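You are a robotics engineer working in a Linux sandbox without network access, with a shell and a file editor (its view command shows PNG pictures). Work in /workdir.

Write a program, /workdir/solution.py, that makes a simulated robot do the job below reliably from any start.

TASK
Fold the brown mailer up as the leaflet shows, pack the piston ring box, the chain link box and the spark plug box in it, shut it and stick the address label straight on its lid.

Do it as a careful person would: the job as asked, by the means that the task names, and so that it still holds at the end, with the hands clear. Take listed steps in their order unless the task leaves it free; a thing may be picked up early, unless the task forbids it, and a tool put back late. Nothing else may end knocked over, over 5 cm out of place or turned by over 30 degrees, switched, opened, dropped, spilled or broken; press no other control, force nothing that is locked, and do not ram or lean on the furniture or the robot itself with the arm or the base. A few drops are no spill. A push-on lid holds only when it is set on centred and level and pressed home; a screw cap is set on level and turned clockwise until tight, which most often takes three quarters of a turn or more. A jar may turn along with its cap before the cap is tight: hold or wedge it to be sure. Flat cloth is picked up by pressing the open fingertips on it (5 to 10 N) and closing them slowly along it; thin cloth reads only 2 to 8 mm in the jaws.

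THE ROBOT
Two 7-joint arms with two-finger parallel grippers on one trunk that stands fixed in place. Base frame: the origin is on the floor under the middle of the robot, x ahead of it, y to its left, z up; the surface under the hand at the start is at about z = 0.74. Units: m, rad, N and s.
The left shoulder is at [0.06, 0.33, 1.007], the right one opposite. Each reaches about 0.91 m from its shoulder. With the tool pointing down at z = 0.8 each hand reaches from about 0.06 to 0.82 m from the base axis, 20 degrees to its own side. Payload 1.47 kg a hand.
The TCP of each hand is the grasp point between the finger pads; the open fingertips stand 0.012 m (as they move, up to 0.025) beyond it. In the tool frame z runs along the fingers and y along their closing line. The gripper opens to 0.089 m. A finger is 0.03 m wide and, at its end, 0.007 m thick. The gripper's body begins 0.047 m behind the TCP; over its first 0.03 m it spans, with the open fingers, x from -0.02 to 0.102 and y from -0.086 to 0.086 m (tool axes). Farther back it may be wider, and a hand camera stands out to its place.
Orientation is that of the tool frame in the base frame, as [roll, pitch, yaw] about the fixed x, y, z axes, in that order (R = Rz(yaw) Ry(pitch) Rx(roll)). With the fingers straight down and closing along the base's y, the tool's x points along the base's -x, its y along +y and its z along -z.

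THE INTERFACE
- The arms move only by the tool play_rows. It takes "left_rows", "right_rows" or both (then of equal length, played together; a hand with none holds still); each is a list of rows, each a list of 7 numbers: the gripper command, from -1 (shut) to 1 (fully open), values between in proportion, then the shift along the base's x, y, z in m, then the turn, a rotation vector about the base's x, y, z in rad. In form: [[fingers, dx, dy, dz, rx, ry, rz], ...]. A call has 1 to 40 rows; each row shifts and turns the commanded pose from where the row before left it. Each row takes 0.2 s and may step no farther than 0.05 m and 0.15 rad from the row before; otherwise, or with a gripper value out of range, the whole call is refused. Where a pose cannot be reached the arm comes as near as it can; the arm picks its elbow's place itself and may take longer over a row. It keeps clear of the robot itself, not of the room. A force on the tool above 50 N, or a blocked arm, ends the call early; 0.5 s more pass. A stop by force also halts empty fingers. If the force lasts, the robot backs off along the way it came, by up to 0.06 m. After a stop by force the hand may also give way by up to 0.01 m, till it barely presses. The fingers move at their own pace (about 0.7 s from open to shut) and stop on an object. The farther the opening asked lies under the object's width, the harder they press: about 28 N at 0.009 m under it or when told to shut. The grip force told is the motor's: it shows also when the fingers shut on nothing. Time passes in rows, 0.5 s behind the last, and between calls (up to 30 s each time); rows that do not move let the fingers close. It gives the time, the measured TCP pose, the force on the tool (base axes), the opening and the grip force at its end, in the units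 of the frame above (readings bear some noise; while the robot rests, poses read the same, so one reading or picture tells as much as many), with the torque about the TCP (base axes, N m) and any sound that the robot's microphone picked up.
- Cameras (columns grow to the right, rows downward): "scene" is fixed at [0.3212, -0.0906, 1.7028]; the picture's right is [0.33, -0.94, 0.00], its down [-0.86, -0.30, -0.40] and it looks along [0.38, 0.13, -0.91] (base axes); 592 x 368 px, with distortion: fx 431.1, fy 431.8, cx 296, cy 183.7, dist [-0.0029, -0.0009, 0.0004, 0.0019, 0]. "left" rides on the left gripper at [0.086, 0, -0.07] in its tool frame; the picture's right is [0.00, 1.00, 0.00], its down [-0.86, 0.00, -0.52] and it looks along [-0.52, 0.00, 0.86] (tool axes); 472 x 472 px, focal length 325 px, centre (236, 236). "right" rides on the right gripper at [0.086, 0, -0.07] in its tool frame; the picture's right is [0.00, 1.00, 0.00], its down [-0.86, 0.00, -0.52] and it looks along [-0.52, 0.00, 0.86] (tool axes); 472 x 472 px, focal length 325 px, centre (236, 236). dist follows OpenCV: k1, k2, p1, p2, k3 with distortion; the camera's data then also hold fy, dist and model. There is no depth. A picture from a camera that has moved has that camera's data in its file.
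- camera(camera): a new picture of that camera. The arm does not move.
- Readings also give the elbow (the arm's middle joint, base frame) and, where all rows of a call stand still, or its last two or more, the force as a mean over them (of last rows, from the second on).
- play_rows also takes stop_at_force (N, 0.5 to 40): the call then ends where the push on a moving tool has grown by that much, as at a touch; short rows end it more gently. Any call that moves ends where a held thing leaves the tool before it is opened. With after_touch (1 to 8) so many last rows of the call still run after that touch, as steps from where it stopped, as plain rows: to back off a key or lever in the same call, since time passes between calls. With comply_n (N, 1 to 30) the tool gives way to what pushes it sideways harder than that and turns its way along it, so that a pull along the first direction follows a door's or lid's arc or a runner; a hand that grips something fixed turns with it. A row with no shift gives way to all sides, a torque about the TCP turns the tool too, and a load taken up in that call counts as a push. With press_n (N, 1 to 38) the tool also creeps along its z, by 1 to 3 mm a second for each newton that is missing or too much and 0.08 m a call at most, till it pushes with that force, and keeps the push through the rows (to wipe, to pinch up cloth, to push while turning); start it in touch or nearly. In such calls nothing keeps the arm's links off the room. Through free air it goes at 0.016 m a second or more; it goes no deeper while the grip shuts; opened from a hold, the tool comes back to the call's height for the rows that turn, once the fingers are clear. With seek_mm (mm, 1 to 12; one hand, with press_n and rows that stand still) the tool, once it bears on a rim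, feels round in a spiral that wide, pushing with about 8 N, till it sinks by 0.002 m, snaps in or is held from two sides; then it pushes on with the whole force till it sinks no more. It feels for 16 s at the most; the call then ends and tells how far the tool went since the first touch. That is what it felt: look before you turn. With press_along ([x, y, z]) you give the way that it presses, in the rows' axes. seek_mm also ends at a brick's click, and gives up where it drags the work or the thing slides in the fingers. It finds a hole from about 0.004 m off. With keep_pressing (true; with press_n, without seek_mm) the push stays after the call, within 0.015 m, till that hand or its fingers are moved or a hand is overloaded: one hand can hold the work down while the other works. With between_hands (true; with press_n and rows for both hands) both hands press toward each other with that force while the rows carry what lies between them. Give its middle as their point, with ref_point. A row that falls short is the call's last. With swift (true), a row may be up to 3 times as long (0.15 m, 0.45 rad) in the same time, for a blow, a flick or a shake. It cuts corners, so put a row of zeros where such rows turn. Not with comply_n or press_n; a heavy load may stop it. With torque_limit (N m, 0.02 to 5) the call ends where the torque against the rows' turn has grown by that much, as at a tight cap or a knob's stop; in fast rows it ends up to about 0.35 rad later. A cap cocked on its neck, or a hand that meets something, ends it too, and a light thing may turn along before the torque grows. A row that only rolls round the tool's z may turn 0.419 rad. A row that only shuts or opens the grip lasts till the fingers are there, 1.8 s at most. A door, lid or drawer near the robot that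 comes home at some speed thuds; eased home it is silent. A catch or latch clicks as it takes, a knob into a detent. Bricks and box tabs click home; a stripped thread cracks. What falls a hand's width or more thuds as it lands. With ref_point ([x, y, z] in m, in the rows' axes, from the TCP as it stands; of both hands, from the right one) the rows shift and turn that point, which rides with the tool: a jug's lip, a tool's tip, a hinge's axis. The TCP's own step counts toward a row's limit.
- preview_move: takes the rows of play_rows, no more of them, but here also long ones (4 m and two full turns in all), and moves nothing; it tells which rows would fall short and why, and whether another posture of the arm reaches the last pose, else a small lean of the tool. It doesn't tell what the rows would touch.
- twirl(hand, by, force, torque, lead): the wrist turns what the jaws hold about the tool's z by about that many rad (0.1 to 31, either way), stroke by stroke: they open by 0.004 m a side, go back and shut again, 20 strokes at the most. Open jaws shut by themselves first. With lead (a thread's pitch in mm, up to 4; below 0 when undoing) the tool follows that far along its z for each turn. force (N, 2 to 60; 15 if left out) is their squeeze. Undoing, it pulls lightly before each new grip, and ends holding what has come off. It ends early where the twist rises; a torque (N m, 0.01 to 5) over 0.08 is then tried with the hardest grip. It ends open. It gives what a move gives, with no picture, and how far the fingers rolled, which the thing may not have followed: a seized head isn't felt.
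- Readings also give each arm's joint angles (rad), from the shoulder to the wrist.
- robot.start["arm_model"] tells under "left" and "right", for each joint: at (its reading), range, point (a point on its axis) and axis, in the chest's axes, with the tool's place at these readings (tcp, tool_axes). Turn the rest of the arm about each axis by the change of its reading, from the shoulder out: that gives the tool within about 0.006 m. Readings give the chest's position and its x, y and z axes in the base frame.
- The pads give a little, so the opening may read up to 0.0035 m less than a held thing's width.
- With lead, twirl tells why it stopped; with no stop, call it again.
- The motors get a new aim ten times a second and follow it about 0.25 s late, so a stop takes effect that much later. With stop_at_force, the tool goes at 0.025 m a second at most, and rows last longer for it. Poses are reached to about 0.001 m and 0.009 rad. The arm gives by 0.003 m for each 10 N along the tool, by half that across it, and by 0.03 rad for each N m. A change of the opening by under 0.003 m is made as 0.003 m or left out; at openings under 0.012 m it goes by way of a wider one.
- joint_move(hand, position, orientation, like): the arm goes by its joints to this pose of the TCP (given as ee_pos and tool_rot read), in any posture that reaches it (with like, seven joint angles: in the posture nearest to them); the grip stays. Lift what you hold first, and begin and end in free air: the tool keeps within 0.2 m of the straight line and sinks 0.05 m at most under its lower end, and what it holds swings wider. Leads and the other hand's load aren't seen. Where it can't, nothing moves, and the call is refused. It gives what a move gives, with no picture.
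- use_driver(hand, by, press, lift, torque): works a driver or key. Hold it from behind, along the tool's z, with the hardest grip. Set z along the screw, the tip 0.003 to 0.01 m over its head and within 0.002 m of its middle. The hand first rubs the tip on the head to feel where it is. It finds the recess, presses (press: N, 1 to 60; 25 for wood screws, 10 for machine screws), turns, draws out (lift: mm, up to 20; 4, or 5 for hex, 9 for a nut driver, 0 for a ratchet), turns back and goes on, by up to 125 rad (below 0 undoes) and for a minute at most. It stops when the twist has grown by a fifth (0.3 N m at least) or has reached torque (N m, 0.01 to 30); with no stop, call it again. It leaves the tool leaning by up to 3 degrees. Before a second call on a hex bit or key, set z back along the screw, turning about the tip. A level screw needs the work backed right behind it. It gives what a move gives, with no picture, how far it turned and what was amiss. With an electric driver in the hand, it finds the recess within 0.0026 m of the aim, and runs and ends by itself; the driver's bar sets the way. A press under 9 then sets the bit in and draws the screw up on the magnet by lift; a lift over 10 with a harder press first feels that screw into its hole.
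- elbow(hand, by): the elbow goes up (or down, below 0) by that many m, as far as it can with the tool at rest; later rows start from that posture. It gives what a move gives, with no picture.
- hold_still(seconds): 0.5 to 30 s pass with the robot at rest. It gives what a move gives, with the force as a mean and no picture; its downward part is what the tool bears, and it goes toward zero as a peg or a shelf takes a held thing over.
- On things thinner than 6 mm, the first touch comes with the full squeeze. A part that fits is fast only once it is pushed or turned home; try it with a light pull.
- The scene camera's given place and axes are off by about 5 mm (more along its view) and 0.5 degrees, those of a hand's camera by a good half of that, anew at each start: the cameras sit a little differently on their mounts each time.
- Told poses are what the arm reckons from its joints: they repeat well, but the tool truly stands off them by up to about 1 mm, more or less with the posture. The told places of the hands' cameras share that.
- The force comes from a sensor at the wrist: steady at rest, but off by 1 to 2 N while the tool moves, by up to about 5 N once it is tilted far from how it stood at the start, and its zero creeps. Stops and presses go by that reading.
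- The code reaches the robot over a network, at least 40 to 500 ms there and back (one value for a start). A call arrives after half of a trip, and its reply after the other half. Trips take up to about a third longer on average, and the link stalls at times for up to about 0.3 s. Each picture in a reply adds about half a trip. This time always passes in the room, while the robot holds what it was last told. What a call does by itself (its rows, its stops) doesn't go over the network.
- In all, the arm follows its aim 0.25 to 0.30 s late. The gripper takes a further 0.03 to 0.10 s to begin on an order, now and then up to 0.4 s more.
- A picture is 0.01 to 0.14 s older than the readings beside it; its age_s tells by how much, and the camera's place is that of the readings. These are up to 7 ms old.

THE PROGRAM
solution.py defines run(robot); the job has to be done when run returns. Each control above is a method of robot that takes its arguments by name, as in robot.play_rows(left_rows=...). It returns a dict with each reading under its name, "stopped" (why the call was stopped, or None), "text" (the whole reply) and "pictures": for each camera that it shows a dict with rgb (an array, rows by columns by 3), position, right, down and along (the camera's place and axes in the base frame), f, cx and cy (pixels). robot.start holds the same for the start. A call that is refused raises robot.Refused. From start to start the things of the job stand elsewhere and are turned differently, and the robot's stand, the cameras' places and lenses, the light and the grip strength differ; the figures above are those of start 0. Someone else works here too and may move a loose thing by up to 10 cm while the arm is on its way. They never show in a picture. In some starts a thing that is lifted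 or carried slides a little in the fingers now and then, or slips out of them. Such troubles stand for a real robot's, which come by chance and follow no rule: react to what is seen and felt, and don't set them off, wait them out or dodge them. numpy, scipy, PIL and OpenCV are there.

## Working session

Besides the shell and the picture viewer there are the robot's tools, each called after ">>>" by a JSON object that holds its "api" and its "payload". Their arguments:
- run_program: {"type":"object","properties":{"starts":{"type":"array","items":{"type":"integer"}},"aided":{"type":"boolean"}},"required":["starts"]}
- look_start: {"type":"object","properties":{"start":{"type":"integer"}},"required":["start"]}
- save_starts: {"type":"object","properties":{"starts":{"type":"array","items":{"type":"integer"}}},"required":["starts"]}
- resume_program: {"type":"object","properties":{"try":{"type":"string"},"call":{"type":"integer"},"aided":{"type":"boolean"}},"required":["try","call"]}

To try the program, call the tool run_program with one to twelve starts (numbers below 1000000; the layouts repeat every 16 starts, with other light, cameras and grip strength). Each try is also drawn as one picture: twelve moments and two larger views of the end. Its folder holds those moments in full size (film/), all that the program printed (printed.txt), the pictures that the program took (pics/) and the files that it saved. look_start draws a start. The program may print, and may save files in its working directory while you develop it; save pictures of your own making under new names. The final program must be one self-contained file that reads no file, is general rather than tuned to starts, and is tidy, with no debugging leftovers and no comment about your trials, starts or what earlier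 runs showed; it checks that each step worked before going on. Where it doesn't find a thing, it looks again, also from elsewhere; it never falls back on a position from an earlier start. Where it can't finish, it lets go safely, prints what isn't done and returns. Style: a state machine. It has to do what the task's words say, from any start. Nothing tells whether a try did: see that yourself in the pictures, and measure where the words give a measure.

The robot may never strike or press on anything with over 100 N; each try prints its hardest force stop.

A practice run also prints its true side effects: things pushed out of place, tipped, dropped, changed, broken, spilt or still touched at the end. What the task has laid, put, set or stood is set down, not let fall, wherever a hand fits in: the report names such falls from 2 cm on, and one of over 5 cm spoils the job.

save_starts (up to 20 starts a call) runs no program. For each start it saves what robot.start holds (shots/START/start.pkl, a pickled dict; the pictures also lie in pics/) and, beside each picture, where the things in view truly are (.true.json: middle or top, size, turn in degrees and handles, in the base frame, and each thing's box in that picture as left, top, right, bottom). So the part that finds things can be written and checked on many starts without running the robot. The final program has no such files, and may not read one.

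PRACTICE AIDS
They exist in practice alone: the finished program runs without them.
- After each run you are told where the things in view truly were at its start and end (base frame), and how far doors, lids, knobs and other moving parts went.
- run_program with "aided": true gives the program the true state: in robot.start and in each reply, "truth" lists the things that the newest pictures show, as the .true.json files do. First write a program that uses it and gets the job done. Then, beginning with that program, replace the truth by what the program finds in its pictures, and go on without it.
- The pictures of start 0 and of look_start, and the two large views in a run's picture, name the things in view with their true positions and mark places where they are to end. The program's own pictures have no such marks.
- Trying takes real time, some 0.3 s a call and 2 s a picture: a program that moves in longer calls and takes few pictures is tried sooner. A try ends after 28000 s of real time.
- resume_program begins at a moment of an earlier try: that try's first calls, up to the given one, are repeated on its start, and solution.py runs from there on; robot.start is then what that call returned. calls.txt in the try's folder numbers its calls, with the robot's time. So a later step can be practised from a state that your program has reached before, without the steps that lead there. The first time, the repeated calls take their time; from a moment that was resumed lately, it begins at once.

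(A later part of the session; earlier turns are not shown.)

```bash
cd /workdir; cat src/h_pack.py src/i_shut.py src/j_label.py src/k_main.py
```

```text
    # Packing

    def inside(self, name):
        """Whether the hands' cameras, from their home spots, see this box in the mailer."""
        colour, size = BOXES[name]
        floor = to_world(self.place, grid(np.arange(-78, 79, 2), np.arange(-48, 49, 2), size[2]).reshape(-1, 3))
        return max(self.view(hand).share(floor, colour) for hand in SIDES) * 4 * len(floor) > 0.3 * size[0] * size[1]

    def pack(self):
        """Carries the next box in over the left wall; one that lies awkwardly is first put where it can be taken."""
        arms = self.arms
        name = next(name for name in PACKING if name not in self.done)
        spot, width = PACKING[name]
        self.pick(name, 80 if ('parked', name) in self.done else 30)
        _, held, grip = self.carried
        if held != width or norm(grip[3:5]) > 1:
            self.done.add(('parked', name))
            self.park()
            return 'pack'
        arms.work_at(self.place)
        start = arms.pose[LEFT]
        arms.go(LEFT, arms.pulled_in(LEFT, np.r_[start[:2], CARRY, start[3:]]), step=20)
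        require(self.still_carried(), 'a box has slipped out of the jaws')
        arms.go(LEFT, arms.pulled_in(LEFT, np.r_[min(start[0], -250), start[1], CARRY, start[3:]]),
                [-250, -10, CARRY, 0, 0, -90], step=30)
        self.home(RIGHT)
        self.look(RIGHT)
        require(not self.astray(), 'the mailer was moved')
        require(self.still_carried(), 'a box has slipped out of the jaws')
        arms.go(LEFT, [-250, -10, CARRY, 0, 0, -90], [spot[0], -10, CARRY, 0, 0, -90], [*spot, CARRY - 8, 0, 0, -90],
                still=1)
        self.set_down(np.r_[spot, grip[2] + CARD, 0, 0, -90])
        arms.go(LEFT, [*spot, 70, 0, 0, -90], [spot[0], -10, CARRY, 0, 0, -90], [-200, -10, 130, 0, 0, -90], step=25)
        self.review()
        require(self.inside(name), f'the {name} is not in the mailer')
        self.done.add(name)
        self.boxes.pop(name)
        return self.next_step()

    # Shutting

    def lid_angle(self):
        """How far the lid leans over the mailer from upright."""
        return self.folds['back'] + self.folds['lid'] - 90

    def hold_front(self, hand):
        arms = self.arms
        arms.go(hand, *mirrored(hand, [140, -60, 170, 25, 0, 0], [70, -54, 110, 40, 0, 0]), gap=24, step=40)
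        blocked = arms.go(hand, *mirrored(hand, FRONT_GRIP), step=5, stop_at_force=8)
        require(not blocked and arms.grip(hand, 0) > 1, 'the front wall is not between the jaws')
        require(self.look(-hand) < 8, 'the mailer was moved')

    def free_front(self, hand):
        self.arms.grip(hand, 14)
        self.arms.go(hand, *mirrored(hand, [30, -56, 80, 40, 0, 0], [30, -85, 90, 40, 0, 0], [130, -85, 130, 30, 0, 0]),
                     step=15)

    def shift_mailer(self):
        """Takes the mailer back to its working place by its front wall."""
        hand = LEFT if ('outer', RIGHT) in self.folds and ('lock_side', RIGHT) not in self.done else RIGHT
        self.hold_front(hand)
        self.arms.work_at(self.goal)
        self.arms.go(hand, *mirrored(hand, FRONT_GRIP), step=6, swing=2, still=2)
        self.free_front(hand)
        self.place = self.goal.copy()
        self.review()
        return self.next_step()

    def hold_lid(self, hand):
        """Takes the tuck flap from above, and stands the lid upright by it."""
        arms, angle = self.arms, self.lid_angle()

        def at(angle, y=0, z=0):
            return mirrored(hand, np.r_[on_lid(angle, 28 if hand == RIGHT else 15, 123.4, 0) + [0, y, z], 0, 0, 0])[0]

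        self.expect({'lid': -8})
        arms.go(hand, *mirrored(hand, [130, 20, 250, 0, 0, 0]), arms.pulled_in(hand, at(angle, 0, 70)), gap=WIDE_OPEN)
        arms.go(hand, at(angle, angle / 4, -4), step=20)
        arms.go(hand, at(angle / 3, 0, -9), at(0, 0, -4), gaps=[70, 30], step=10)
        arms.go(hand, at(0), gap=0, still=5)
        require(arms.opening(hand) > 1, 'the tuck flap is not between the jaws')

    def fold_wing(self):
        arms, side = self.arms, self.side

        def go(*poses, **options):
            arms.go(side, *mirrored(side, *poses), **options)

        self.hold_front(side)
        self.hold_lid(-side)
        self.free_front(side)
        self.expect({('wing', side): 95})
        go([190, 20, 150, 35, -5, 0], [180, 85, 130, 35, -5, 0], wing_push(0, -5, 22), gap=0)
        go(*[wing_push(*stop) for stop in ((0, -5), (30, -8), (60, -18), (90, -28), (120, -30), (140, -30), (157, -30))],
           step=7)
        arms.wait(8)
        go(wing_push(120, -30), wing_push(90, -30), wing_push(70, -30, 10), [190, 0, 140, 35, -15, 0], step=10)
        arms.by(-side, 0, 6, 0, gap=60, still=4)
        arms.by(-side, 0, 0, 62, step=20)
        self.review()
        require(self.folds['wing', side] > 85, 'a wing stands out')
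        return self.next_step()

    def shut(self):
        """Creases the tuck flap, then draws the lid down by it and steers it in behind the front wall.

        The flap is creased to less than a right angle, so that its spring holds the lid shut. The near fingertip of
        the right hand leads the flap, the far one presses the lid home, and the left hand backs the mailer.
        """
        arms, gap = self.arms, 46

        def leading(lid, flap, lean):
            corner = 4.8 * np.clip((90 - lid - flap - lean) / 10 + 0.5, 0, 1)
            return one_finger_at(on_flap(lid, flap, 39) + [0, corner, 0], -1, gap, lean)

        def pressing(lid, gap, lean):
            return one_finger_at(on_lid(lid, 15, 68, -CARD / 2), 1, gap, lean)

        self.hold_front(LEFT)
        self.hold_lid(RIGHT)
        self.expect({'lid': 91, 'tuck': 88})
        arms.go(RIGHT, *[flap_grip(*stop) for stop in ((-12, 12), (-25, 35), (-35, 60), (-39, 85), (-40, 104))],
                step=10, swing=6.5, still=1)
        arms.go(RIGHT, flap_grip(-37, 85), flap_grip(-30, 60), swing=6.5)
        arms.go(RIGHT, flap_grip(-28, 56), gap=40, still=3)
        arms.go(RIGHT, flap_grip(-28, 56, 70), step=20)
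        arms.go(RIGHT, leading(-22, 54, 0) + [0, 10, 40, 0, 0, 0], gap=gap, swing=6.5)
        arms.go(RIGHT, leading(-24, 52, 0) + [0, 3, 3, 0, 0, 0], step=10)
        arms.go(RIGHT, leading(-12, 62, 0), leading(-5, 82, 0), step=6, still=1)
        self.free_front(LEFT)
        arms.go(LEFT, [-190, -60, 170, 0, 0, 180], [-190, 90, 170, 0, 0, 90], gap=WIDE_OPEN)
        arms.go(RIGHT, leading(10, 84, -12), leading(22, 84, -24), leading(35, 84, -35), step=8, still=1)
        arms.go(LEFT, [0, 95, 120, 0, 0, 90], [0, 80, 25, 0, 0, 90], [0, 71, 25, 0, 0, 90], step=20)
        arms.track(RIGHT, *[leading(*stop) for stop in ((40, 98, -35), (45, 110, -35), (55, 110, -35), (61, 110, -33),
                                                        (66, 110, -30))], step=5)
        arms.go(RIGHT, pressing(70, gap, -24), step=4, still=1)
        arms.go(RIGHT, pressing(74, 60, -20), gaps=[60], step=4, still=1)
        arms.go(LEFT, [0, 95, 40, 0, 0, 90], [-190, 95, 120, 0, 0, 90])
        arms.go(RIGHT, pressing(77, 70, -5), pressing(80, WIDE_OPEN, 0), gaps=[70, WIDE_OPEN], step=4, still=1)
        for lid in (88, 93, 96, 99):
            arms.go(RIGHT, pressing(lid, WIDE_OPEN, 0), step=4, still=1)
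            if arms.force(RIGHT)[2] > 15:
                break
        arms.wait(15)
        arms.by(RIGHT, 0, 0, 30, step=3)
        self.review()
        require(self.lid_angle() > 84, 'the lid does not stay shut')
        self.done.add('shut')
        self.settle({'lid': 91, 'tuck': 88, ('wing', LEFT): 95, ('wing', RIGHT): 95})
        self.goal[1] = max(self.goal[1], 520)
        return self.next_step()

    # Labelling

    def push_parcel(self):
        """Pushes the shut mailer, with both open fingertips against one wall, toward where the label can be laid on."""
        arms, way = self.arms, to_local(self.place, self.goal[:2])
        axis = int(abs(way[1]) > abs(way[0]) / 2)
        push = np.eye(2)[axis] * np.sign(way[axis])
        hand = LEFT if push[0] > 0 else RIGHT

        def fence(off, z):
            return [*-push * ((92.5, 55.5)[axis] + 15 + off), z, 0, 0, 90 - 90 * hand - 90 * push[1]]

        arms.go(hand, arms.pulled_in(hand, fence(8, 150)), fence(8, 80), gap=(70, WIDE_OPEN)[axis])
        require(not arms.go(hand, fence(8, 10), step=5, stop_at_force=6), 'there is no room beside the mailer')
        arms.go(hand, fence(0, 10), step=4)
        self.place = np.r_[to_world(self.place, push * abs(way)), self.place[2] - np.clip(self.place[2], -12, 12)]
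        arms.work_at(self.place)
        arms.go(hand, fence(0, 10), step=6, swing=2, still=1)
        arms.go(hand, fence(10, 10), fence(10, 80), step=15)
        self.review()
        return self.next_step()

    def take_label(self):
        """Pinches the label's free edge at its right corner, and peels it off by rolling the hand."""
        arms, x, lean = self.arms, LABEL_GRIP[0], -66
        for attempt in range(4):
            arms.work_at(self.label)
            arms.go(RIGHT, arms.pulled_in(RIGHT, [x, -50, 200, 0, -10, 0]), gap=22, step=40, still=1)
            arms.straighten(RIGHT)
            place = self.see(RIGHT, 'white', block((*LABEL_SIZE, 0), FEEDER_HEIGHT), self.label, 120,
                             ['grey', 'dark', 'table'], FEEDER_HEIGHT)
            if place is None:
                self.find_label()
                continue
            moved, self.label = norm(place[:2] - self.label[:2]), np.r_[place[:2], wrap(place[2], 180)]
            if moved < 15:
                break
        else:
            raise Trouble('the label is not seen on its feeder')
        arms.work_at(self.label)
        grip = np.array([x, -16, FEEDER_HEIGHT + 2.7, 0, lean, 0])
        arms.go(RIGHT, [x, -60, 140, 0, lean, 0], [x, -48, FEEDER_HEIGHT - 1, 0, lean, 0])
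        arms.go(RIGHT, [x, -17, FEEDER_HEIGHT - 1, 0, lean, 0], step=8, still=1)
        arms.go(RIGHT, grip, gaps=[8], step=2)
        arms.grip(RIGHT, 0)

        def peeled(shift, lift, roll):
            return pose_of(grip[:3] + [shift, 0, lift], turned(0, -roll, 0) @ tool_axes(grip), 0)

        arms.go(RIGHT, peeled(0, 2.5, 3), peeled(-1, 10, 12), peeled(-4, 25, 30), step=2, swing=2.9)
        self.done.add('label taken')
        arms.go(RIGHT, peeled(-8, 50, 30), peeled(-8, 80, 20), peeled(-8, 90, 0), step=7)
        return 'lay_label'

    def lay_label(self):
        """Measures the label in the jaws, lays its far edge on the lid and lowers the rest."""
        arms, lean = self.arms, -55
        reach = LABEL_SIZE[1] / 2 - LABEL_GRIP[1]

        def laying(angle, above=0, slip=np.zeros(3)):
            tip = np.r_[LABEL_ON_LID, LID_TOP] + [LABEL_GRIP[0], LABEL_SIZE[1] / 2 - reach * cos(angle),
                                                  reach * sin(angle) + above]
            axes = tool_axes([0, 0, 0, 0, lean, 0]) @ turned(0, slip[2], 0)
            return pose_of(tip - axes[:, [0, 2]] @ slip[:2], axes, 0)

        self.home(LEFT)
        self.look(LEFT)
        arms.go(RIGHT, laying(90 + lean, 70), laying(90 + lean, 30), step=25)
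        hand, views = moved_pose(arms.measured(RIGHT), self.place), []
        for spot in ((-30, 40), (45, 40), (10, -5)):
            arms.go(LEFT, arms.pulled_in(LEFT, [*spot, 245, 0, 0, 180]), gap=0, still=1)
            views.append(self.view(LEFT))
        slip, unsure, met = fit(views, lambda values: held_label(hand, values), np.zeros(5), [8, 8, 8, 5, 5], 'white',
                                ['card', 'table'], (24, 12, 6, 3))
        if met < 0.4 or unsure[:3].max() > 1.5:
            self.done.discard('label taken')
            raise Trouble('the label is not in the jaws')
        arms.go(LEFT, [-100, 10, 200, 0, 0, 180], still=1)
        require(self.look(LEFT) < 6, 'the mailer was moved')
        arms.go(RIGHT, laying(90 + lean, 3, slip), step=10)
        arms.go(RIGHT, *[laying(angle, 0, slip) for angle in (90 + lean, 25, 15, 7)], step=4, still=1)
        self.done.add('label laid')
        arms.go(LEFT, [0, 15, 100, -30, 0, 180], [0, 15, LID_TOP + 12, -30, 0, 180], step=15)
        arms.go(LEFT, [0, 15, LID_TOP + 3, -30, 0, 180], step=3, still=3)
        arms.go(RIGHT, laying(7, 3, slip), gap=10, still=3)
        arms.by(RIGHT, 0, -30, 0, step=4)
        arms.go(RIGHT, [150, -70, 150, 0, -30, 0])
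        arms.go(LEFT, [0, 15, 100, -30, 0, 180], step=10)
        return 'smooth_label'

    def smooth_label(self):
        """Dabs the label down all over, from its far edge on, and looks how it lies."""
        arms = self.arms
        self.review()
        for y in (24, 0, -24):
            for x in (-30, 0, 30):
                spot = np.add(LABEL_ON_LID, (x, y))
                arms.go(LEFT, [*spot, LID_TOP + 22, 0, 0, 180], [*spot, LID_TOP + 6, 0, 0, 180], gap=0, step=25, still=1)
                arms.by(LEFT, 0, 0, -22, step=2.5, stop_at_force=6)
                arms.go(LEFT, [*spot, LID_TOP + 22, 0, 0, 180], step=8)
        self.expect({'lid': 91})
        self.review()
        arms.go(LEFT, [-10, 0, 170, 0, 0, 180], still=1)
        label = self.see(LEFT, 'white', block((*LABEL_SIZE, 0), LID_TOP), np.r_[to_world(self.place, LABEL_ON_LID), self.place[2]],
                         60, ['card'], LID_TOP)
        self.home()
        require(label is not None, 'the label is not seen on the lid')
        if abs(wrap(label[2] - self.place[2], 180)) > 5:
            print('The label has come to lie crooked.')
        if self.lid_angle() < 84:
            print('The lid has come up again.')
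        self.done.add('labelled')
        return None

    # Choosing the step, and getting over troubles

    def next_step(self):
        """The first step that is still to be done, going by the last look."""
        done = self.done
        if self.ground is None:
            return 'survey'
        if 'label laid' in done:
            return 'smooth_label'
        if 'label taken' in done:
            return 'lay_label'
        if 'shut' in done:
            return 'push_parcel' if (abs(self.place - self.goal) > [50, 25, 12]).any() else 'take_label'
        if self.astray():
            return 'shift_mailer' if 'front_wall' in done else 'clear_table'
        for step in ('front_wall', 'back_wall'):
            if step not in done:
                return step
        for self.side in (RIGHT, LEFT):
            for step in ('ears', 'side_wall', 'lock_side'):
                if (step, self.side) not in done:
                    return step
        if not done >= set(BOXES):
            return 'pack'
        for self.side in (RIGHT, LEFT):
            if self.folds.get(('wing', self.side), 0) < 85:
                return 'fold_wing'
        return 'shut'

    def back_off(self):
        """Takes the hands out of the work the way they went in; what they carry stays in their jaws."""
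        arms = self.arms
        carrying = {LEFT: self.still_carried(), RIGHT: 'label taken' in self.done and 'label laid' not in self.done}
        for hand in sorted(SIDES, key=lambda hand: hand == self.holder):
            if not carrying[hand] and arms.gap[hand] < 1 < arms.opening(hand) or hand == RIGHT and 'label laid' in self.done:
                arms.grip(hand, 16)
            pose = arms.measured(hand)
            if pose[2] < 230:
                back = np.r_[pose[:3] - 40 * tool_axes(pose)[:, 2], pose[3:]]
                with suppress(Trouble):
                    arms.go(hand, back, step=10)
                pose = arms.pose[hand]
                arms.go(hand, arms.pulled_in(hand, np.r_[pose[:2], max(pose[2], 120), pose[3:]]), step=10)
        self.holder, arms.pressing = None, set()

    def unload(self):
        arms = self.arms
        if self.still_carried():
            self.park()
        if 'label taken' in self.done and 'label laid' not in self.done:
            arms.work_at(self.label)
            arms.go(RIGHT, *[[*LABEL_GRIP, FEEDER_HEIGHT + above, 0, -66, 0] for above in (90, 6)], step=15)
            arms.grip(RIGHT, 10)
            arms.by(RIGHT, 0, -40, 0, step=5)

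    def recover(self):
        """Frees the hands and looks at everything anew."""
        self.back_off()
        if self.ground is None:
            return 'survey'
        if self.still_carried():
            self.arms.work_at(self.place)
            if abs(self.arms.pose[LEFT][0]) < 150 and abs(self.arms.pose[LEFT][1]) < 80:
                self.arms.go(LEFT, [-250, -10, 120, 0, 0, self.arms.pose[LEFT][5]])
            self.park()
        if 'label taken' in self.done and 'label laid' not in self.done:
            return 'lay_label'
        self.review()
        if 'folded' in self.done:
            for name in [name for name in self.boxes if self.inside(name)]:
                self.done.add(name)
                self.boxes.pop(name)
        return self.next_step()

    def give_up(self):
        """Puts down what the hands hold, takes them away and tells what is left undone."""
        for step in (self.back_off, self.unload, self.step_aside):
            try:
                step()
            except Trouble as trouble:
                print(f'{step.__name__}: {trouble}')
        steps = {'folded': 'folding the mailer', **{name: f'packing the {name}' for name in BOXES},
                 'shut': 'shutting the mailer', 'labelled': 'sticking the label on'}
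        print('Not done:', ', '.join(words for step, words in steps.items() if step not in self.done))

    def run(self, state='survey'):
        visits = Counter()
        while state:
            visits[state] += 1
            if visits[state] > 10:
                return self.give_up()
            try:
                state = getattr(self, state)()
            except Trouble as trouble:
                print(f'{state}: {trouble}')
                state = 'recover'


def run(robot):
    Job(robot).run()
```

```bash
cd /workdir; cat src/c_vision.py src/z_dev.py
```

```text
# Vision

# Log ratios of red and of blue to green, against those of the table.
HUES = {'table': (0, 0), 'grey': (0.22, 0.12), 'card': (0.39, -0.14), 'red': (0.85, -0.02), 'blue': (-0.12, 0.55),
        'yellow': (0.42, -0.58)}
KINDS = [*HUES, 'white', 'dark']


class Camera:
    """What is learnt about one camera: the table's colour in its pictures and the error of its mount."""

    def __init__(self):
        self.tint, self.mount = None, np.zeros(6)

    def kinds(self, rgb):
        """The index into KINDS of each pixel."""
        log = np.log(cv2.GaussianBlur(rgb, (0, 0), 0.7) + 4)
        hue, light = log[..., [0, 2]] - log[..., [1]], log.mean(-1)
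        if self.tint is None:
            green = np.where((abs(hue[..., 0] - hue[..., 1]) < 0.3) & (light > 3.6), hue.sum(-1), 9)
            self.tint = np.median(np.dstack([hue, light])[green <= np.percentile(green, 5)], 0)
        for _ in range(3):
            table = norm(hue - self.tint[:2]) < 0.07
            if table.mean() > 0.03:
                self.tint = np.r_[np.median(hue[table], 0), np.median(light[table])]
        kinds = np.argmin([norm(hue - self.tint[:2] - known) for known in HUES.values()], 0)
        grey, light = kinds == KINDS.index('grey'), light - self.tint[2]
        kinds[(grey & (light > 0.4)) | (rgb.min(-1) > 215)] = KINDS.index('white')
        kinds[(grey & (light < -0.1)) | (light < -1.2)] = KINDS.index('dark')
        return kinds


class View:
    """One picture with its camera."""

    def __init__(self, picture, camera, table):
        self.camera = camera
        self.given_position = from_base(picture['position']) - table * UP
        self.given_axes = BASE_TO_WORLD @ np.array([picture['right'], picture['down'], picture['along']]).T
        self.focal = np.array([picture['f'], picture.get('fy', picture['f'])])
        self.centre = np.array([picture['cx'], picture['cy']]) - 0.5
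        self.distortion = np.zeros(5) if picture.get('dist') is None else picture['dist']
        self.rgb = np.asarray(picture['rgb'], np.float32)
        self.kinds = camera.kinds(self.rgb)
        self.card = self.evidence('card')

    @property
    def position(self):
        return self.given_position + self.given_axes @ self.camera.mount[:3]

    def project(self, points):
        seen = (points - self.position) @ self.given_axes @ turned(*self.camera.mount[3:])
        x, y = np.moveaxis(np.clip(seen[..., :2] / np.maximum(seen[..., 2:], 1), -4, 4), -1, 0)
        k1, k2, p1, p2, k3 = self.distortion
        square = np.minimum(x * x + y * y, 3)
        radial = 1 + square * (k1 + square * (k2 + square * k3))
        return np.stack([x * radial + 2 * p1 * x * y + p2 * (square + 2 * x * x),
                         y * radial + 2 * p2 * x * y + p1 * (square + 2 * y * y)], -1) * self.focal + self.centre

    def mask(self, *kinds):
        return np.isin(self.kinds, [KINDS.index(kind) for kind in kinds]).astype(np.float32)

    def evidence(self, kind):
        """1 where a pixel is of this kind, -1 where it is not, little where the robot may hide it."""
        if kind == 'white':
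            return 2 * self.mask(kind) - 1
        return 2 * self.mask(kind) - 1 + self.mask('dark') + 0.7 * self.mask('grey', 'white')

    def share(self, points, *kinds):
        """The share of these points that show one of the kinds."""
        return float(sample(self.mask(*kinds), self.project(points)[None]).mean())


def sample(image, pixels):
    return cv2.remap(image, pixels.astype(np.float32), None, cv2.INTER_LINEAR)


def silhouette(outlines, size):
    """The mask that convex solids cover, from their corners in pixels."""
    mask = np.zeros(size, np.uint8)
    for corners in outlines:
        cv2.fillConvexPoly(mask, cv2.convexHull(np.round(corners * 8).astype(np.int32)), 1, shift=3)
    return mask


def grid(xs, ys, z=0.0):
    return np.stack(np.broadcast_arrays(np.array(xs)[None], np.array(ys)[:, None], z), -1).astype(float)


def search(view, kind, shape, near, reach, turns, cell, level=0.0):
    """The place within reach of near where the shape best matches pixels of its kind, and how well (up to 1)."""
    half, slack = int(norm(np.vstack(shape)[:, :2]).max() / cell) + 12, int(reach / cell)
    span = np.arange(-half - slack, half + slack + 1) * cell
    evidence = sample(view.evidence(kind), view.project(grid(near[0] + span, near[1] + span, level)))
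    if kind != 'card':
        evidence = cv2.morphologyEx(evidence, cv2.MORPH_CLOSE, np.ones((int(6 / cell) * 2 + 1,) * 2))
    eye, best = view.position, (None, -1.0)
    for turn in turns:
        shadows = [eye[:2] + (solid - eye)[:, :2] * (eye[2] - level) / np.maximum(eye[2] - solid[:, 2:], 20)
                   for solid in placed(shape, (*near[:2], turn))]
        inside = silhouette([(shadow - near[:2]) / cell + half for shadow in shadows], (2 * half + 1,) * 2)
        around = cv2.dilate(inside, np.ones((3, 3)), iterations=4) - inside
        pattern = inside / max(inside.sum(), 1) - around / max(around.sum(), 1)
        _, score, _, at = cv2.minMaxLoc(cv2.matchTemplate(evidence, pattern.astype(np.float32) / 2, cv2.TM_CCORR))
        if score > best[1]:
            best = np.r_[near[:2] + (np.array(at) - slack) * cell, turn], score
    return best


def outline_points(view, solids):
    """Points on the solids' joint outline, as weights on their corners, with their pixels and outward normals."""
    pixels = view.project(np.vstack(solids))
    starts = np.cumsum([0] + [len(solid) for solid in solids])
    weights, normals = [], []
    for start, end in zip(starts, starts[1:]):
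        hull = start + cv2.convexHull(pixels[start:end].astype(np.float32), returnPoints=False).ravel()
        for first, second in zip(hull, np.roll(hull, -1)):
            along = pixels[second] - pixels[first]
            count = min(int(norm(along) / 4), 60)
            if count:
                part = (np.arange(count) + 0.5) / count
                weights.append(np.zeros((count, len(pixels))))
                weights[-1][:, first], weights[-1][:, second] = 1 - part, part
                normals.append(np.tile(np.array([along[1], -along[0]]) / norm(along), (count, 1)))
    weights, normals = np.vstack(weights), np.vstack(normals)
    at = view.project(weights @ np.vstack(solids))
    covered = silhouette(np.split(pixels, starts[1:-1]), view.kinds.shape).astype(np.float32)
    keep = sample(covered, at[:, None] + normals[:, None] * np.array([[2.0], [4.0]])).max(1) < 0.5
    keep &= ((at > 4) & (at < np.array(view.kinds.shape[::-1]) - 5)).all(1)
    return weights[keep], at[keep], normals[keep]


def edges(view, solids, kind, beyond, reach):
    """Where the picture passes from kind to one of beyond, near the outline: weights, normals and positions."""
    weights, at, normals = outline_points(view, solids)
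    if not len(at):
        return weights, normals, np.zeros(0)
    offsets = np.arange(-reach - 3.5, reach + 4, 0.5)
    line = at[:, None] + offsets[:, None] * normals[:, None]
    inside, outside = (ndimage.uniform_filter1d(sample(view.mask(*kinds), line), 3) for kinds in ([kind], beyond))
    passing = np.minimum(inside[:, 2:-12], outside[:, 12:-2])
    best = np.argmax((passing > 0.8) * 100.0 - abs(offsets[7:-7]), 1)
    rows = np.arange(len(at))
    found, offset = passing[rows, best] > 0.8, offsets[7:-7][best]
    for _ in range(2):
        colours = sample(view.rgb, at[:, None] + (offset[:, None] + np.arange(-2.5, 3, 0.5))[..., None] * normals[:, None])
        colours -= colours.mean(-1, keepdims=True) * (kind != 'white')
        contrast = colours[:, :1] - colours[:, -1:]
        mix = ((colours - colours[:, -1:]) * contrast).sum(-1) / ((contrast ** 2).sum(-1) + 1)
        offset = offset + (np.clip(mix, 0, 1).sum(1) - 5.5) / 2
    return weights[found], normals[found], ((at * normals).sum(1) + offset)[found]


def fit(views, build, guess, spread, kind, beyond, reaches=(10, 5, 3)):
    """Moves the values that build makes solids of till their outline lies on the pictures' edges.

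    Returns the values, how unsure each of them is, and the share of the edges that the outline meets.
    """
    values = guess = np.array(guess, float)
    for reach in reaches:
        found = [(view, *edges(view, build(values), kind, beyond, reach)) for view in views]

        def misses(trial):
            corners = np.vstack(build(trial))
            return np.concatenate([(view.project(weights @ corners) * normals).sum(1) - positions
                                   for view, weights, normals, positions in found] + [(trial - guess) / spread])

        result = least_squares(lambda change: misses(values + change), np.zeros(len(values)), loss='cauchy',
                               f_scale=reach / 4, diff_step=1e-4, max_nfev=15)
        values = values + result.x
    met = abs(misses(values)[:-len(values)]) < 1.5
    unsure = np.sqrt(np.diag(np.linalg.inv(result.jac.T @ result.jac + 1e-6 * np.eye(len(values)))))
    return values, unsure, met.sum() / (len(met) + 3)


def agreement(views, solids):
    """How many pixels of card the solids cover in the pictures, less the others that they cover."""
    corners, cuts = np.vstack(solids), np.cumsum([len(solid) for solid in solids])[:-1]
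    return sum(float(view.card[silhouette(np.split(view.project(corners), cuts), view.card.shape) > 0].sum())
               for view in views)


def fit_mailer(views, place, folds, free, reaches=(10, 5, 3)):
    """The mailer's place and the angles of its free creases, and whether the pictures pin the place down."""
    def build(values):
        return placed(mailer_shape({**folds, **dict(zip(free, values[3:]))}), values[:3])

    values, unsure, met = fit(views, build, np.r_[place, [folds[name] for name in free]],
                              np.r_[20, 20, 10, [1.5] * len(free)], 'card', ['table'], reaches)
    folds = {**folds, **{name: np.clip(angle, *swing_of(name)) for name, angle in zip(free, values[3:])}}
    return values[:3], folds, met > 0.55 and unsure[:3].max() < 0.8


def scan_folds(views, place, folds, loose):
    """Tries the loose creases through their swing; an angle leaves the expected one only where the pictures say so."""
    expected, folds = folds, dict(folds)
    for step in (6, 2):
        for name in (name for name in PANELS if name in loose):
            low, high = swing_of(name)
            angles = np.arange(low, high, step) if step == 6 else np.clip(folds[name] + np.arange(-14, 15, step), low, high)
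            folds[name] = max([folds[name], *angles], key=lambda angle: agreement(
                views, placed(mailer_shape({**folds, name: angle}), place)) - 4 * abs(angle - expected[name]))
    return folds


def calibrate(views, place):
    """Finds the errors of the cameras' mounts from views of the flat mailer, and with them its place."""
    cameras, flat = list({id(view.camera): view.camera for view in views}.values()), mailer_shape({})

    def build(values):
        for camera, mount in zip(cameras, values[3:].reshape(-1, 6)):
            camera.mount = mount
        return placed(flat, values[:3])

    spread = np.r_[30, 30, 10, np.tile([1, 1, 1, 0.1, 0.1, 0.1], len(cameras))]
    values, _, met = fit(views, build, np.r_[place, np.zeros(6 * len(cameras))], spread, 'card', ['table'],
                         (12, 8, 4, 3))
    return values[:3], met


class Ground:
    """A map of the table top: where its front edge runs, and how far each spot is from things that stand on it."""

    CELL = 5.0
    XS, YS = np.arange(-700, 701, CELL), np.arange(130, 1101, CELL)

    def __init__(self, views, movable, label):
        spots = grid(self.XS, self.YS)
        bare = np.max([sample(view.mask('table'), view.project(spots)) for view in views], 0) > 0.5
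        free = bare | (cv2.dilate(self.cover(movable), np.ones((7, 7))) > 0)
        bare = ndimage.binary_opening(bare, iterations=2)[:, abs(self.XS) < 350]
        self.edge = float(np.percentile(self.YS[bare.argmax(0)[bare.any(0)]], 25))
        free[(self.YS > 165) & (self.YS < self.edge + 15)] = True
        free = ndimage.binary_closing(free, iterations=2)
        free &= self.cover(placed([prism(rectangle(-60, 60, -35, 107), 0, 1)], label)) == 0
        self.distance = self.signed_distance(free)

    def signed_distance(self, free):
        return (ndimage.distance_transform_edt(free) - ndimage.distance_transform_edt(~free)) * self.CELL

    def cells(self, points):
        return (np.asarray(points)[..., :2] - [self.XS[0], self.YS[0]]) / self.CELL

    def cover(self, solids):
        return silhouette([self.cells(solid) for solid in solids], (len(self.YS), len(self.XS)))

    def room(self, points, distance=None):
        """How far these points are from what stands on the table, or from what another map shows."""
        distance = self.distance if distance is None else distance
        column, row = np.moveaxis(np.round(self.cells(points)).astype(int), -1, 0)
        return distance[np.clip(row, 0, len(self.YS) - 1), np.clip(column, 0, len(self.XS) - 1)]

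    def distances(self, solids):
        """A map of the distance from these solids; it is below 0 inside them."""
        free = self.cover(solids) == 0
        return np.full(free.shape, 1000.0) if free.all() else self.signed_distance(free)


import pickle, base64, sys, zlib, traceback, time
np.set_printoptions(precision=1,suppress=True,linewidth=200)
TR=open('trace.txt','w'); T={}; NC=[0]; LAST={}
def tplace(t): return np.r_[from_base(t['centre'])[:2],wrap(t['yaw']+90)]
SH={'front wall':'front','back wall':'back','lid':'lid','tuck flap':'tuck'}
for s_,n_ in NAME.items():
    for a_,b_ in(('front ear','front ear'),('back ear','back ear'),('lid wing','wing'),('outer wall','outer'),('wall top','rim'),('inner wall','inner')): SH[n_+' '+a_]=(b_,s_)
def sh(k): return k[:2].upper() if isinstance(k,str) else 'LR'[k[1]>0]+k[0][:2]
def tfolds(): return {SH[k[13:]]:t['now'] for k,t in T.items() if k[13:] in SH and 'now' in t}
def f0(v): return ' '.join(f'{x:.0f}' for x in v)
def f1(v): return ' '.join(f'{x:.1f}' for x in v)
def tr(*a): print(*a,file=TR,flush=True)
class Spy:
    def __init__(s,robot): s.r=robot; s.start=robot.start; s.Refused=robot.Refused; s.note(robot.start)
    def note(s,r):
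        for t in r.get('truth') or []: T[t['name']]=t
    def __getattr__(s,k):
        def f(**kw):
            NC[0]+=1; r=getattr(s.r,k)(**kw); s.note(r); return r
        return f
def where():
    fs=[f for f in traceback.extract_stack()[:-2] if f.name not in('call','play','go','by','run','<module>','_run_code','run_path','_run_module_as_main','_run_module_code','look2','push','<listcomp>')]
    return '/'.join(f'{f.name[:9]}:{f.lineno}' for f in fs[-2:])
_call=Arms.call
def call2(s,c,**kw):
    st=_call(s,c,**kw); H=lambda h:f"{'LR'[h>0]}[{f0(s.measured(h)[:3])}|{f0(s.force(h))}|g{s.opening(h):.1f}{'/%.0f'%s.reading(h,'finger_force') if 1<s.opening(h) and s.reading(h,'finger_force')>2 else ''}]"
    m=tplace(T['brown mailer']) if 'brown mailer' in T else s.frame; d=np.r_[to_local(s.frame,m[:2]),m[2]-s.frame[2],T.get('brown mailer',{}).get('tilt',0)]
    tr(NC[0],f"t{s.reply['t']:.0f}",where(),H(LEFT),H(RIGHT),'M',f0(d),*[f'{sh(k)}={a:.0f}' for k,a in sorted(tfolds().items(),key=lambda e:sh(e[0])) if abs(a-LAST.get(k,0))>1.5 and not LAST.update({k:a})],st[:60],*re.findall(r'heard.*|[^\n]*out of reach[^\n]*',s.reply['text']),c if c=='joint_move' else '')
    return st
Arms.call=call2
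_look=Job.look
def look2(s,*h,**kw):
    t0=time.process_time()
    try: return _look(s,*h,**kw)
    finally:
        tf=tfolds(); tr('  LOOK',h,'err',f1(s.place-tplace(T['brown mailer'])) if T else '',*[f"{sh(k)}={a:.0f}/{tf.get(k,np.nan):.0f}" for k,a in s.folds.items() if k not in s.fixed],f'cpu{time.process_time()-t0:.1f}')
Job.look=look2
_und=Job.undisturbed
def und2(s):
    r=_und(s); tr('  UNDIST',r); return r
Job.undisturbed=und2
KEYS=('cameras','place','goal','label','ground','folds','fixed','boxes','loose','clicks_before','done','side','holder','carried')
def dump(j,state):
    d={k:getattr(j,k) for k in KEYS}; d['cameras']={k:vars(c) for k,c in j.cameras.items()}; d['ground']=j.ground and {'edge':j.ground.edge,'distance':np.round(j.ground.distance).astype(np.int16)}
    d['arms']={k:v for k,v in vars(j.arms).items() if k not in('robot','reply')}; d['state']=state; d['n']=NC[0]; d['t']=j.arms.reply['t']; d['p']=j.arms.reply['left_ee_pos']+j.arms.reply['right_ee_pos']; d['T']=T
    open(f'ck_{NC[0]:04d}_{state}.b64','wb').write(base64.b64encode(zlib.compress(pickle.dumps(d))))
def restore(j,st):
    ds=[pickle.loads(zlib.decompress(base64.b64decode(b))) for b in CK]; d=min(ds,key=lambda d:abs(d['t']-st['t'])+1000*abs(np.array(d['p'])-np.r_[st['left_ee_pos'],st['right_ee_pos']]).sum())
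    for k in KEYS: setattr(j,k,d.get(k,getattr(j,k)))
    for k,v in d['cameras'].items(): j.cameras[k]=Camera(); vars(j.cameras[k]).update(v)
    j.ground=Ground.__new__(Ground); vars(j.ground).update(d['ground']); vars(j.arms).update(d['arms']); NC[0]=d['n']; T.update({**d['T'],**T}); return d['state']
_see=Job.see
def see2(s,hand,kind,*a):
    p=_see(s,hand,kind,*a); n={'white':'address label',**{c:n for n,(c,_) in BOXES.items()}}[kind]
    tr('  SEE',n,'None' if p is None else f1(p),'err',f1(np.r_[(p-tplace(T[n]))[:2],wrap(p[2]-tplace(T[n])[2],90)]) if p is not None and n in T else '')
    return p
Job.see=see2
_fit=fit
def fit(views,build,guess,spread,kind,*a):
    r=_fit(views,build,guess,spread,kind,*a)
    if kind=='white': tr('  FIT',f1(r[0]),'unsure',f1(r[1]),f'met {r[2]:.2f}')
    return r
def run(robot):
    global JOB
    robot=Spy(robot); JOB=j=Job(robot); state=restore(j,robot.start) if robot.start['t']>1 else 'survey'; log=[]
    if OVERRIDE: exec(OVERRIDE,globals(),{'j':j}); state=getattr(j,'forced',state)
    visits=Counter(); troubles=0
    while state and state not in STOP and visits[state]<10 and troubles<=MAXTR:
        visits[state]+=1; tr('STATE',state,NC[0],j.side)
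        try: new=getattr(j,state)()
        except Trouble as e: log.append(f'{state}@{NC[0]}:{str(e)[:60]}'); tr('TROUBLE',e); new='recover'; troubles+=1
        if state in('survey','clear_table') and j.ground: tr('goal',j.goal,'edge',j.ground.edge,f1(j.arms.table.values()),*[f0(p) for p in j.boxes.values()])
        state=new; dump(j,state)
    tr('END',state,NC[0])
    print(*log[-6:],'END',state,NC[0],sep='; ')
```

```bash
cd /workdir; cat src/g_fold.py
```

```text
    # Folding

    def front_wall(self):
        arms = self.arms

        def at(y, z):
            return [40, y - 15, z, 0, 0, 270]

        self.hold_down(LEFT, (-20, 36, 25, 10, 0), 32, (0, 5))
        rest = max(self.folds.get('front', 0), 0)
        self.expect({'front': 87, ('front ear', LEFT): -15, ('front ear', RIGHT): -15})
        arms.go(RIGHT, [175, -100, 200, 0, 0, 270], at(-124, 90), step=45)
        if rest < 18:
            lifted = arms.pry(RIGHT, (40, -116), (0, 1), 270, 62, 13, (rest, rest + 10, rest + 22, 44, 60))
            arms.go(RIGHT, at(-124, arms.pose[RIGHT][2]), step=15)
            require(lifted >= 44, 'the front wall has slipped off the fingertip')
        arms.go(RIGHT, at(-124, 1), step=12)
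        arms.go(RIGHT, at(-106, 1), at(-101, 12), at(-91, 24), at(-58, 30), at(-25, 38), at(-18, 30), at(-15, 21),
                step=7)
        arms.wait(10)
        arms.go(RIGHT, at(-30, 38), at(-75, 40), at(-75, 90), [120, -75, 120, 0, 0, 270], step=20)
        self.review()
        require(self.folds['front'] > 78, 'the front wall does not stand')
        self.done.add('front_wall')
        return self.next_step()

    def back_wall(self):
        """Lifts the lid by a wing till the finger can get at the tuck flap's end, and swings the wall up by that."""
        arms = self.arms

        def left(*poses):
            return [arms.leaned_in(LEFT, pose) for pose in mirrored(LEFT, *poses)]

        def behind_flap(angle, depth, lean):
            return [35, 69 + 223 * cos(angle) + 1.5 * sin(angle), 1.5 + 223 * sin(angle) - depth, lean, 0, 90]

        def behind_wall(radius, angle, lean=35):
            return [30, 54 + radius * cos(angle) + 1.5 * sin(angle) + 4.8 * cos(lean),
                    1.5 + radius * sin(angle) - 1.5 * cos(angle) - 4.8 * sin(lean), 0, lean, 0]

        def raised():
            """The angle and the distance at which the tuck flap's end stands from the wall's crease."""
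            angles = np.cumsum([self.folds.get(name, 0) for name in ('back', 'lid', 'tuck')])
            y, z = np.array([cos(angles), sin(angles)]) @ [63.2, 104.4, 56.1]
            return max(np.degrees(np.arctan2(z, y)), 0), np.hypot(y, z)

        self.hold_down(RIGHT, (0, -20, 0, -18, 270), 24)
        for attempt in range(4):
            if raised()[0] > 7:
                break
            require(attempt < 3, 'the lid does not stay up')
            rest = raised()[0]
            self.expect({'back': 10, 'lid': 0})
            arms.go(LEFT, *left([150, 150, 150, 0, 0, 70], [103, 232, 70, 0, 0, 70]), step=45)
            arms.pry(LEFT, (-93, 210), (0.345, -0.939), 110, 157, 5.7, (rest, 20, 38, 56), (0, -1), -22)
            arms.by(LEFT, -60, 10, 10, step=10)
            self.home(LEFT)
            self.look(LEFT)
        angle, radius = raised()
        self.expect({'back': 88, 'lid': -30, 'tuck': 0, ('back ear', LEFT): -30, ('back ear', RIGHT): -30})
        arms.go(LEFT, *left([150, 200, 230, 10, 0, 90], np.add(behind_flap(angle, -40, 15), [0, 15, 0, 0, 0, 0])), step=45)
        if angle < 36:
            lifted = arms.pry(LEFT, (-35, 54 + radius), (0, -1), 90, radius, 4, np.linspace(angle, 42, 5), tilt=-13)
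            require(lifted == 42, 'the tuck flap has slipped off the finger')
        else:
            arms.go(LEFT, *left(np.add(behind_flap(angle, 40, 10), [0, 15, 0, 0, 0, 0])), step=15)
        sweep = [behind_flap(*stop) for stop in ((55, 50, 5), (70, 60, 0), (88, 62, 0)) if stop[0] > angle]
        arms.go(LEFT, *left(*sweep, [30, 50, 130, 0, 15, 70], [30, 52, 85, 0, 30, 30], behind_wall(52, 97)), step=14)
        for angles in ((107, 117, 127, 137, 143, 146), (149,), (152,)):
            arms.track(LEFT, *left(*[behind_wall(52, angle) for angle in angles]))
            arms.wait(4)
        arms.go(LEFT, *left(*[behind_wall(*stop) for stop in ((52, 135), (52, 110), (50, 90, 40), (50, 70, 45))]), step=6)
        arms.go(LEFT, *left([150, 130, 90, 20, 40, 0], [200, 100, 130, 10, 10, 0]), step=15)
        self.review()
        require(self.folds['back'] > 75, 'the back wall does not stand')
        self.done.add('back_wall')
        return self.next_step()

    def hold_for_side(self):
        if self.holder is None:
            self.hold_down(-self.side, (35, -3, 8, 0, 0), 28)

    def right_walls(self):
        """Draws the front and the back wall upright by the tops of their ears, which else prop the side wall open."""
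        for way in (-1, 1):
            over, *stroke = mirrored(self.side, *[[88, way * y, z, 15, 0, 180]
                                                  for y, z in ((47, 82), (47, 60), (28, 59), (26, 80))])
            self.arms.go(self.side, over, step=25)
            self.arms.go(self.side, *stroke, step=4)

    def ears(self):
        arms, side = self.arms, self.side

        def go(*poses, **options):
            arms.go(side, *mirrored(side, *poses), **options)

        self.hold_for_side()
        self.expect({('front ear', side): 90, ('back ear', side): 90})
        go([230, 10, 200, 0, 0, 180], [210, 96, 100, 40, 0, 180], step=40)
        go([175, 100, 50, 45, 0, 180], [127, 100, 16, 46, 3, 180], step=20)
        go([134, 78, 16, 45, 6, 180], [138, 58, 16, 43, 8, 180], [134, 38, 15, 35, 8, 200], [124, 22, 14, 27, 4, 225],
           [102, 20, 13, 22, 0, 250], step=8)
        go([84, 20, 12, 20, -4, 262], [66, 20, 12, 15, -8, 262], [61, 23, 12, 15, -8, 262], step=6)
        arms.wait(8)
        go([68, 14, 12, 15, -8, 262], [84, 6, 12, 18, -4, 262], [110, 0, 14, 18, 0, 262], [135, -10, 18, 15, 0, 262],
           step=10)
        go([170, -30, 25, 12, 0, 262], [170, -98, 25, 12, 0, 262], [126, -98, 13, 12, 0, 262], step=20)
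        go([126, -60, 13, 12, 0, 262], [124, -35, 13, 14, 0, 262], [118, -22, 13, 16, 0, 262], [100, -20, 13, 18, 0, 262],
           step=8)
        go([84, -20, 12, 16, 4, 262], [66, -20, 12, 14, 8, 262], [61, -23, 12, 12, 8, 262], step=6)
        arms.wait(8)
        go([68, -16, 12, 12, 6, 262], [84, -14, 12, 14, 2, 262], [110, -14, 14, 15, 0, 262], [135, -10, 20, 15, 0, 262],
           step=10)
        go([150, -10, 90, 15, 0, 262], [130, -10, 100, 15, 0, 180], step=25)
        self.right_walls()
        self.home(side)
        self.look(side)
        require(min(self.folds[name, side] for name in ('front ear', 'back ear')) > 65, 'an ear stands out')
        self.done.add(('ears', side))
        return self.next_step()

    def side_wall(self):
        """Creases the inner wall, then lifts the outer one."""
        arms, side = self.arms, self.side

        def push(*spots, step):
            arms.go(side, *mirrored(side, *[[x + 15, 0, z, lean, 0, 180] for x, z, lean in spots]), step=step)

        self.hold_for_side()
        rest, standing = (max(self.folds.get((name, side), 0), 0) for name in ('inner', 'outer'))
        self.expect({('outer', side): 55, ('rim', side): 5, ('inner', side): 85})
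        arms.go(side, *mirrored(side, [220, 0, 200, 0, 0, 180], [245, 0, 90, 0, 0, 180]), step=45)
        if rest < 15:
            lifted = arms.pry(side, (side * 221, 0), (-side, 0), 90 + 90 * side, 63, 7, (rest, 20, 38, 55))
            push((229, arms.pose[side][2], 0), step=15)
            require(lifted >= 38, 'the inner wall has slipped off the fingertip')
        if rest < 60:
            push((229, 1, 0), step=15)
            push((211, 1, 0), (206, 12, 0), (196, 24, 0), (175, 35, 0), (150, 40, 5), (125, 40, 10), (108, 36, 12),
                 (100, 24, 10), (100, 14, 6), step=8)
            arms.wait(6)
            push((108, 36, 12), (150, 42, 10), (195, 42, 0), step=15)
        if standing < 10:
            arms.pry(side, (side * 161, 0), (-side, 0), 90 + 90 * side, 70, 7, (0, 15, 30, 46))
            push((172, arms.pose[side][2], 0), step=10)
        arms.pry(side, (side * 161, 0), (-side, 0), 90 + 90 * side, 70, 6, (np.clip(standing, 16, 32), 36, 54))
        push((120, 40, 5), (105, 42, 10), (91, 40, 15), step=8)
        arms.wait(4)
        push((125, 45, 10), (170, 45, 0), (170, 110, 0), step=15)
        self.home(side)
        self.look(side)
        require(self.folds['outer', side] > 30, 'the side wall does not stand')
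        self.done.add(('side_wall', side))
        return self.next_step()

    def lock_side(self):
        """Rolls the inner wall over the ears between the open jaws, and presses its tabs into the slots."""
        arms, side = self.arms, self.side

        def go(*poses, **options):
            arms.go(side, *mirrored(side, *poses), **options)

        def inner_finger_at(x, z, gap, lean):
            return [x + gap / 2 * cos(lean) - drawn_back(gap) * sin(lean), 0,
                    z - gap / 2 * sin(lean) - drawn_back(gap) * cos(lean), lean, 0, 270]

        def clicked():
            return arms.heard.count('click') >= self.clicks_before[side] + 2

        self.clicks_before.setdefault(side, arms.heard.count('click'))
        roll = [(135, 112, 62, 25), (110, 92, 62, 25), (76, 78, 60, 25), (58, 70, 48, 25), (56, 58, 42, 18),
                (59, 44, 36, 10), (62, 30, 32, 2), (63, 20, 30, 0)]
        self.hold_for_side()
        self.expect({('outer', side): 90, ('rim', side): 88, ('inner', side): 92})
        go([200, 0, 200, 0, 0, 270], step=45)
        go(inner_finger_at(*roll[0]), gaps=[62], still=1)
        idle = arms.force(side)
        go(*[inner_finger_at(*spot) for spot in roll[1:]], gaps=[spot[2] for spot in roll[1:]], step=7)
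        go([86, 0, 20, 0, 0, 270], gaps=[13], step=2)
        go([87.5, 0, 20, 0, 0, 270], gap=0, still=5)
        require(5 < arms.opening(side) < 14, 'the side wall is not between the jaws')
        go([87.5, 0, 20, 0, 0, 270], gap=13, still=1)
        go([88, 7, 24, 0, -15, 270], [88, 12, 23, 0, -28, 270], step=6, swing=5.5)
        for outward in (8, 11, 9):
            go([90, 12, 23, 0, -28, 270], gap=12.5, still=3)
            for force in (2, 8, 14, 20, 24, 28):
                last = clicked()
                miss = arms.force(side) - idle - [-side * outward, 0, force]
                arms.by(side, *np.clip(arms.give(side, arms.pose[side]) @ miss, -6, 6), step=3, still=2)
                if last:
                    break
            arms.go(side, np.r_[arms.measured(side)[:3], arms.pose[side][3:]], step=4)
            if clicked():
                break
            go([88, 12, 23, 0, -28, 270], gap=0, step=4, still=4)
        arms.grip(side, 15)
        go([89, 12, 24, 0, -28, 270], step=5)
        go([88, 12, 30, 0, -28, 270], gap=24, step=5, still=2)
        go([88, 0, 90, 0, -10, 270], step=20)
        require(clicked(), 'the tabs have not clicked into the slots')
        self.done.add(('lock_side', side))
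        self.settle({('outer', side): 90, ('rim', side): 88, ('inner', side): 92, ('front ear', side): 90,
                     ('back ear', side): 90})
        if ('lock_side', -side) in self.done:
            self.done.add('folded')
            self.settle({'front': 89, 'back': 89})
            self.goal[1] = max(self.goal[1], self.ground.edge + 78)
        self.review()
        return self.next_step()
```

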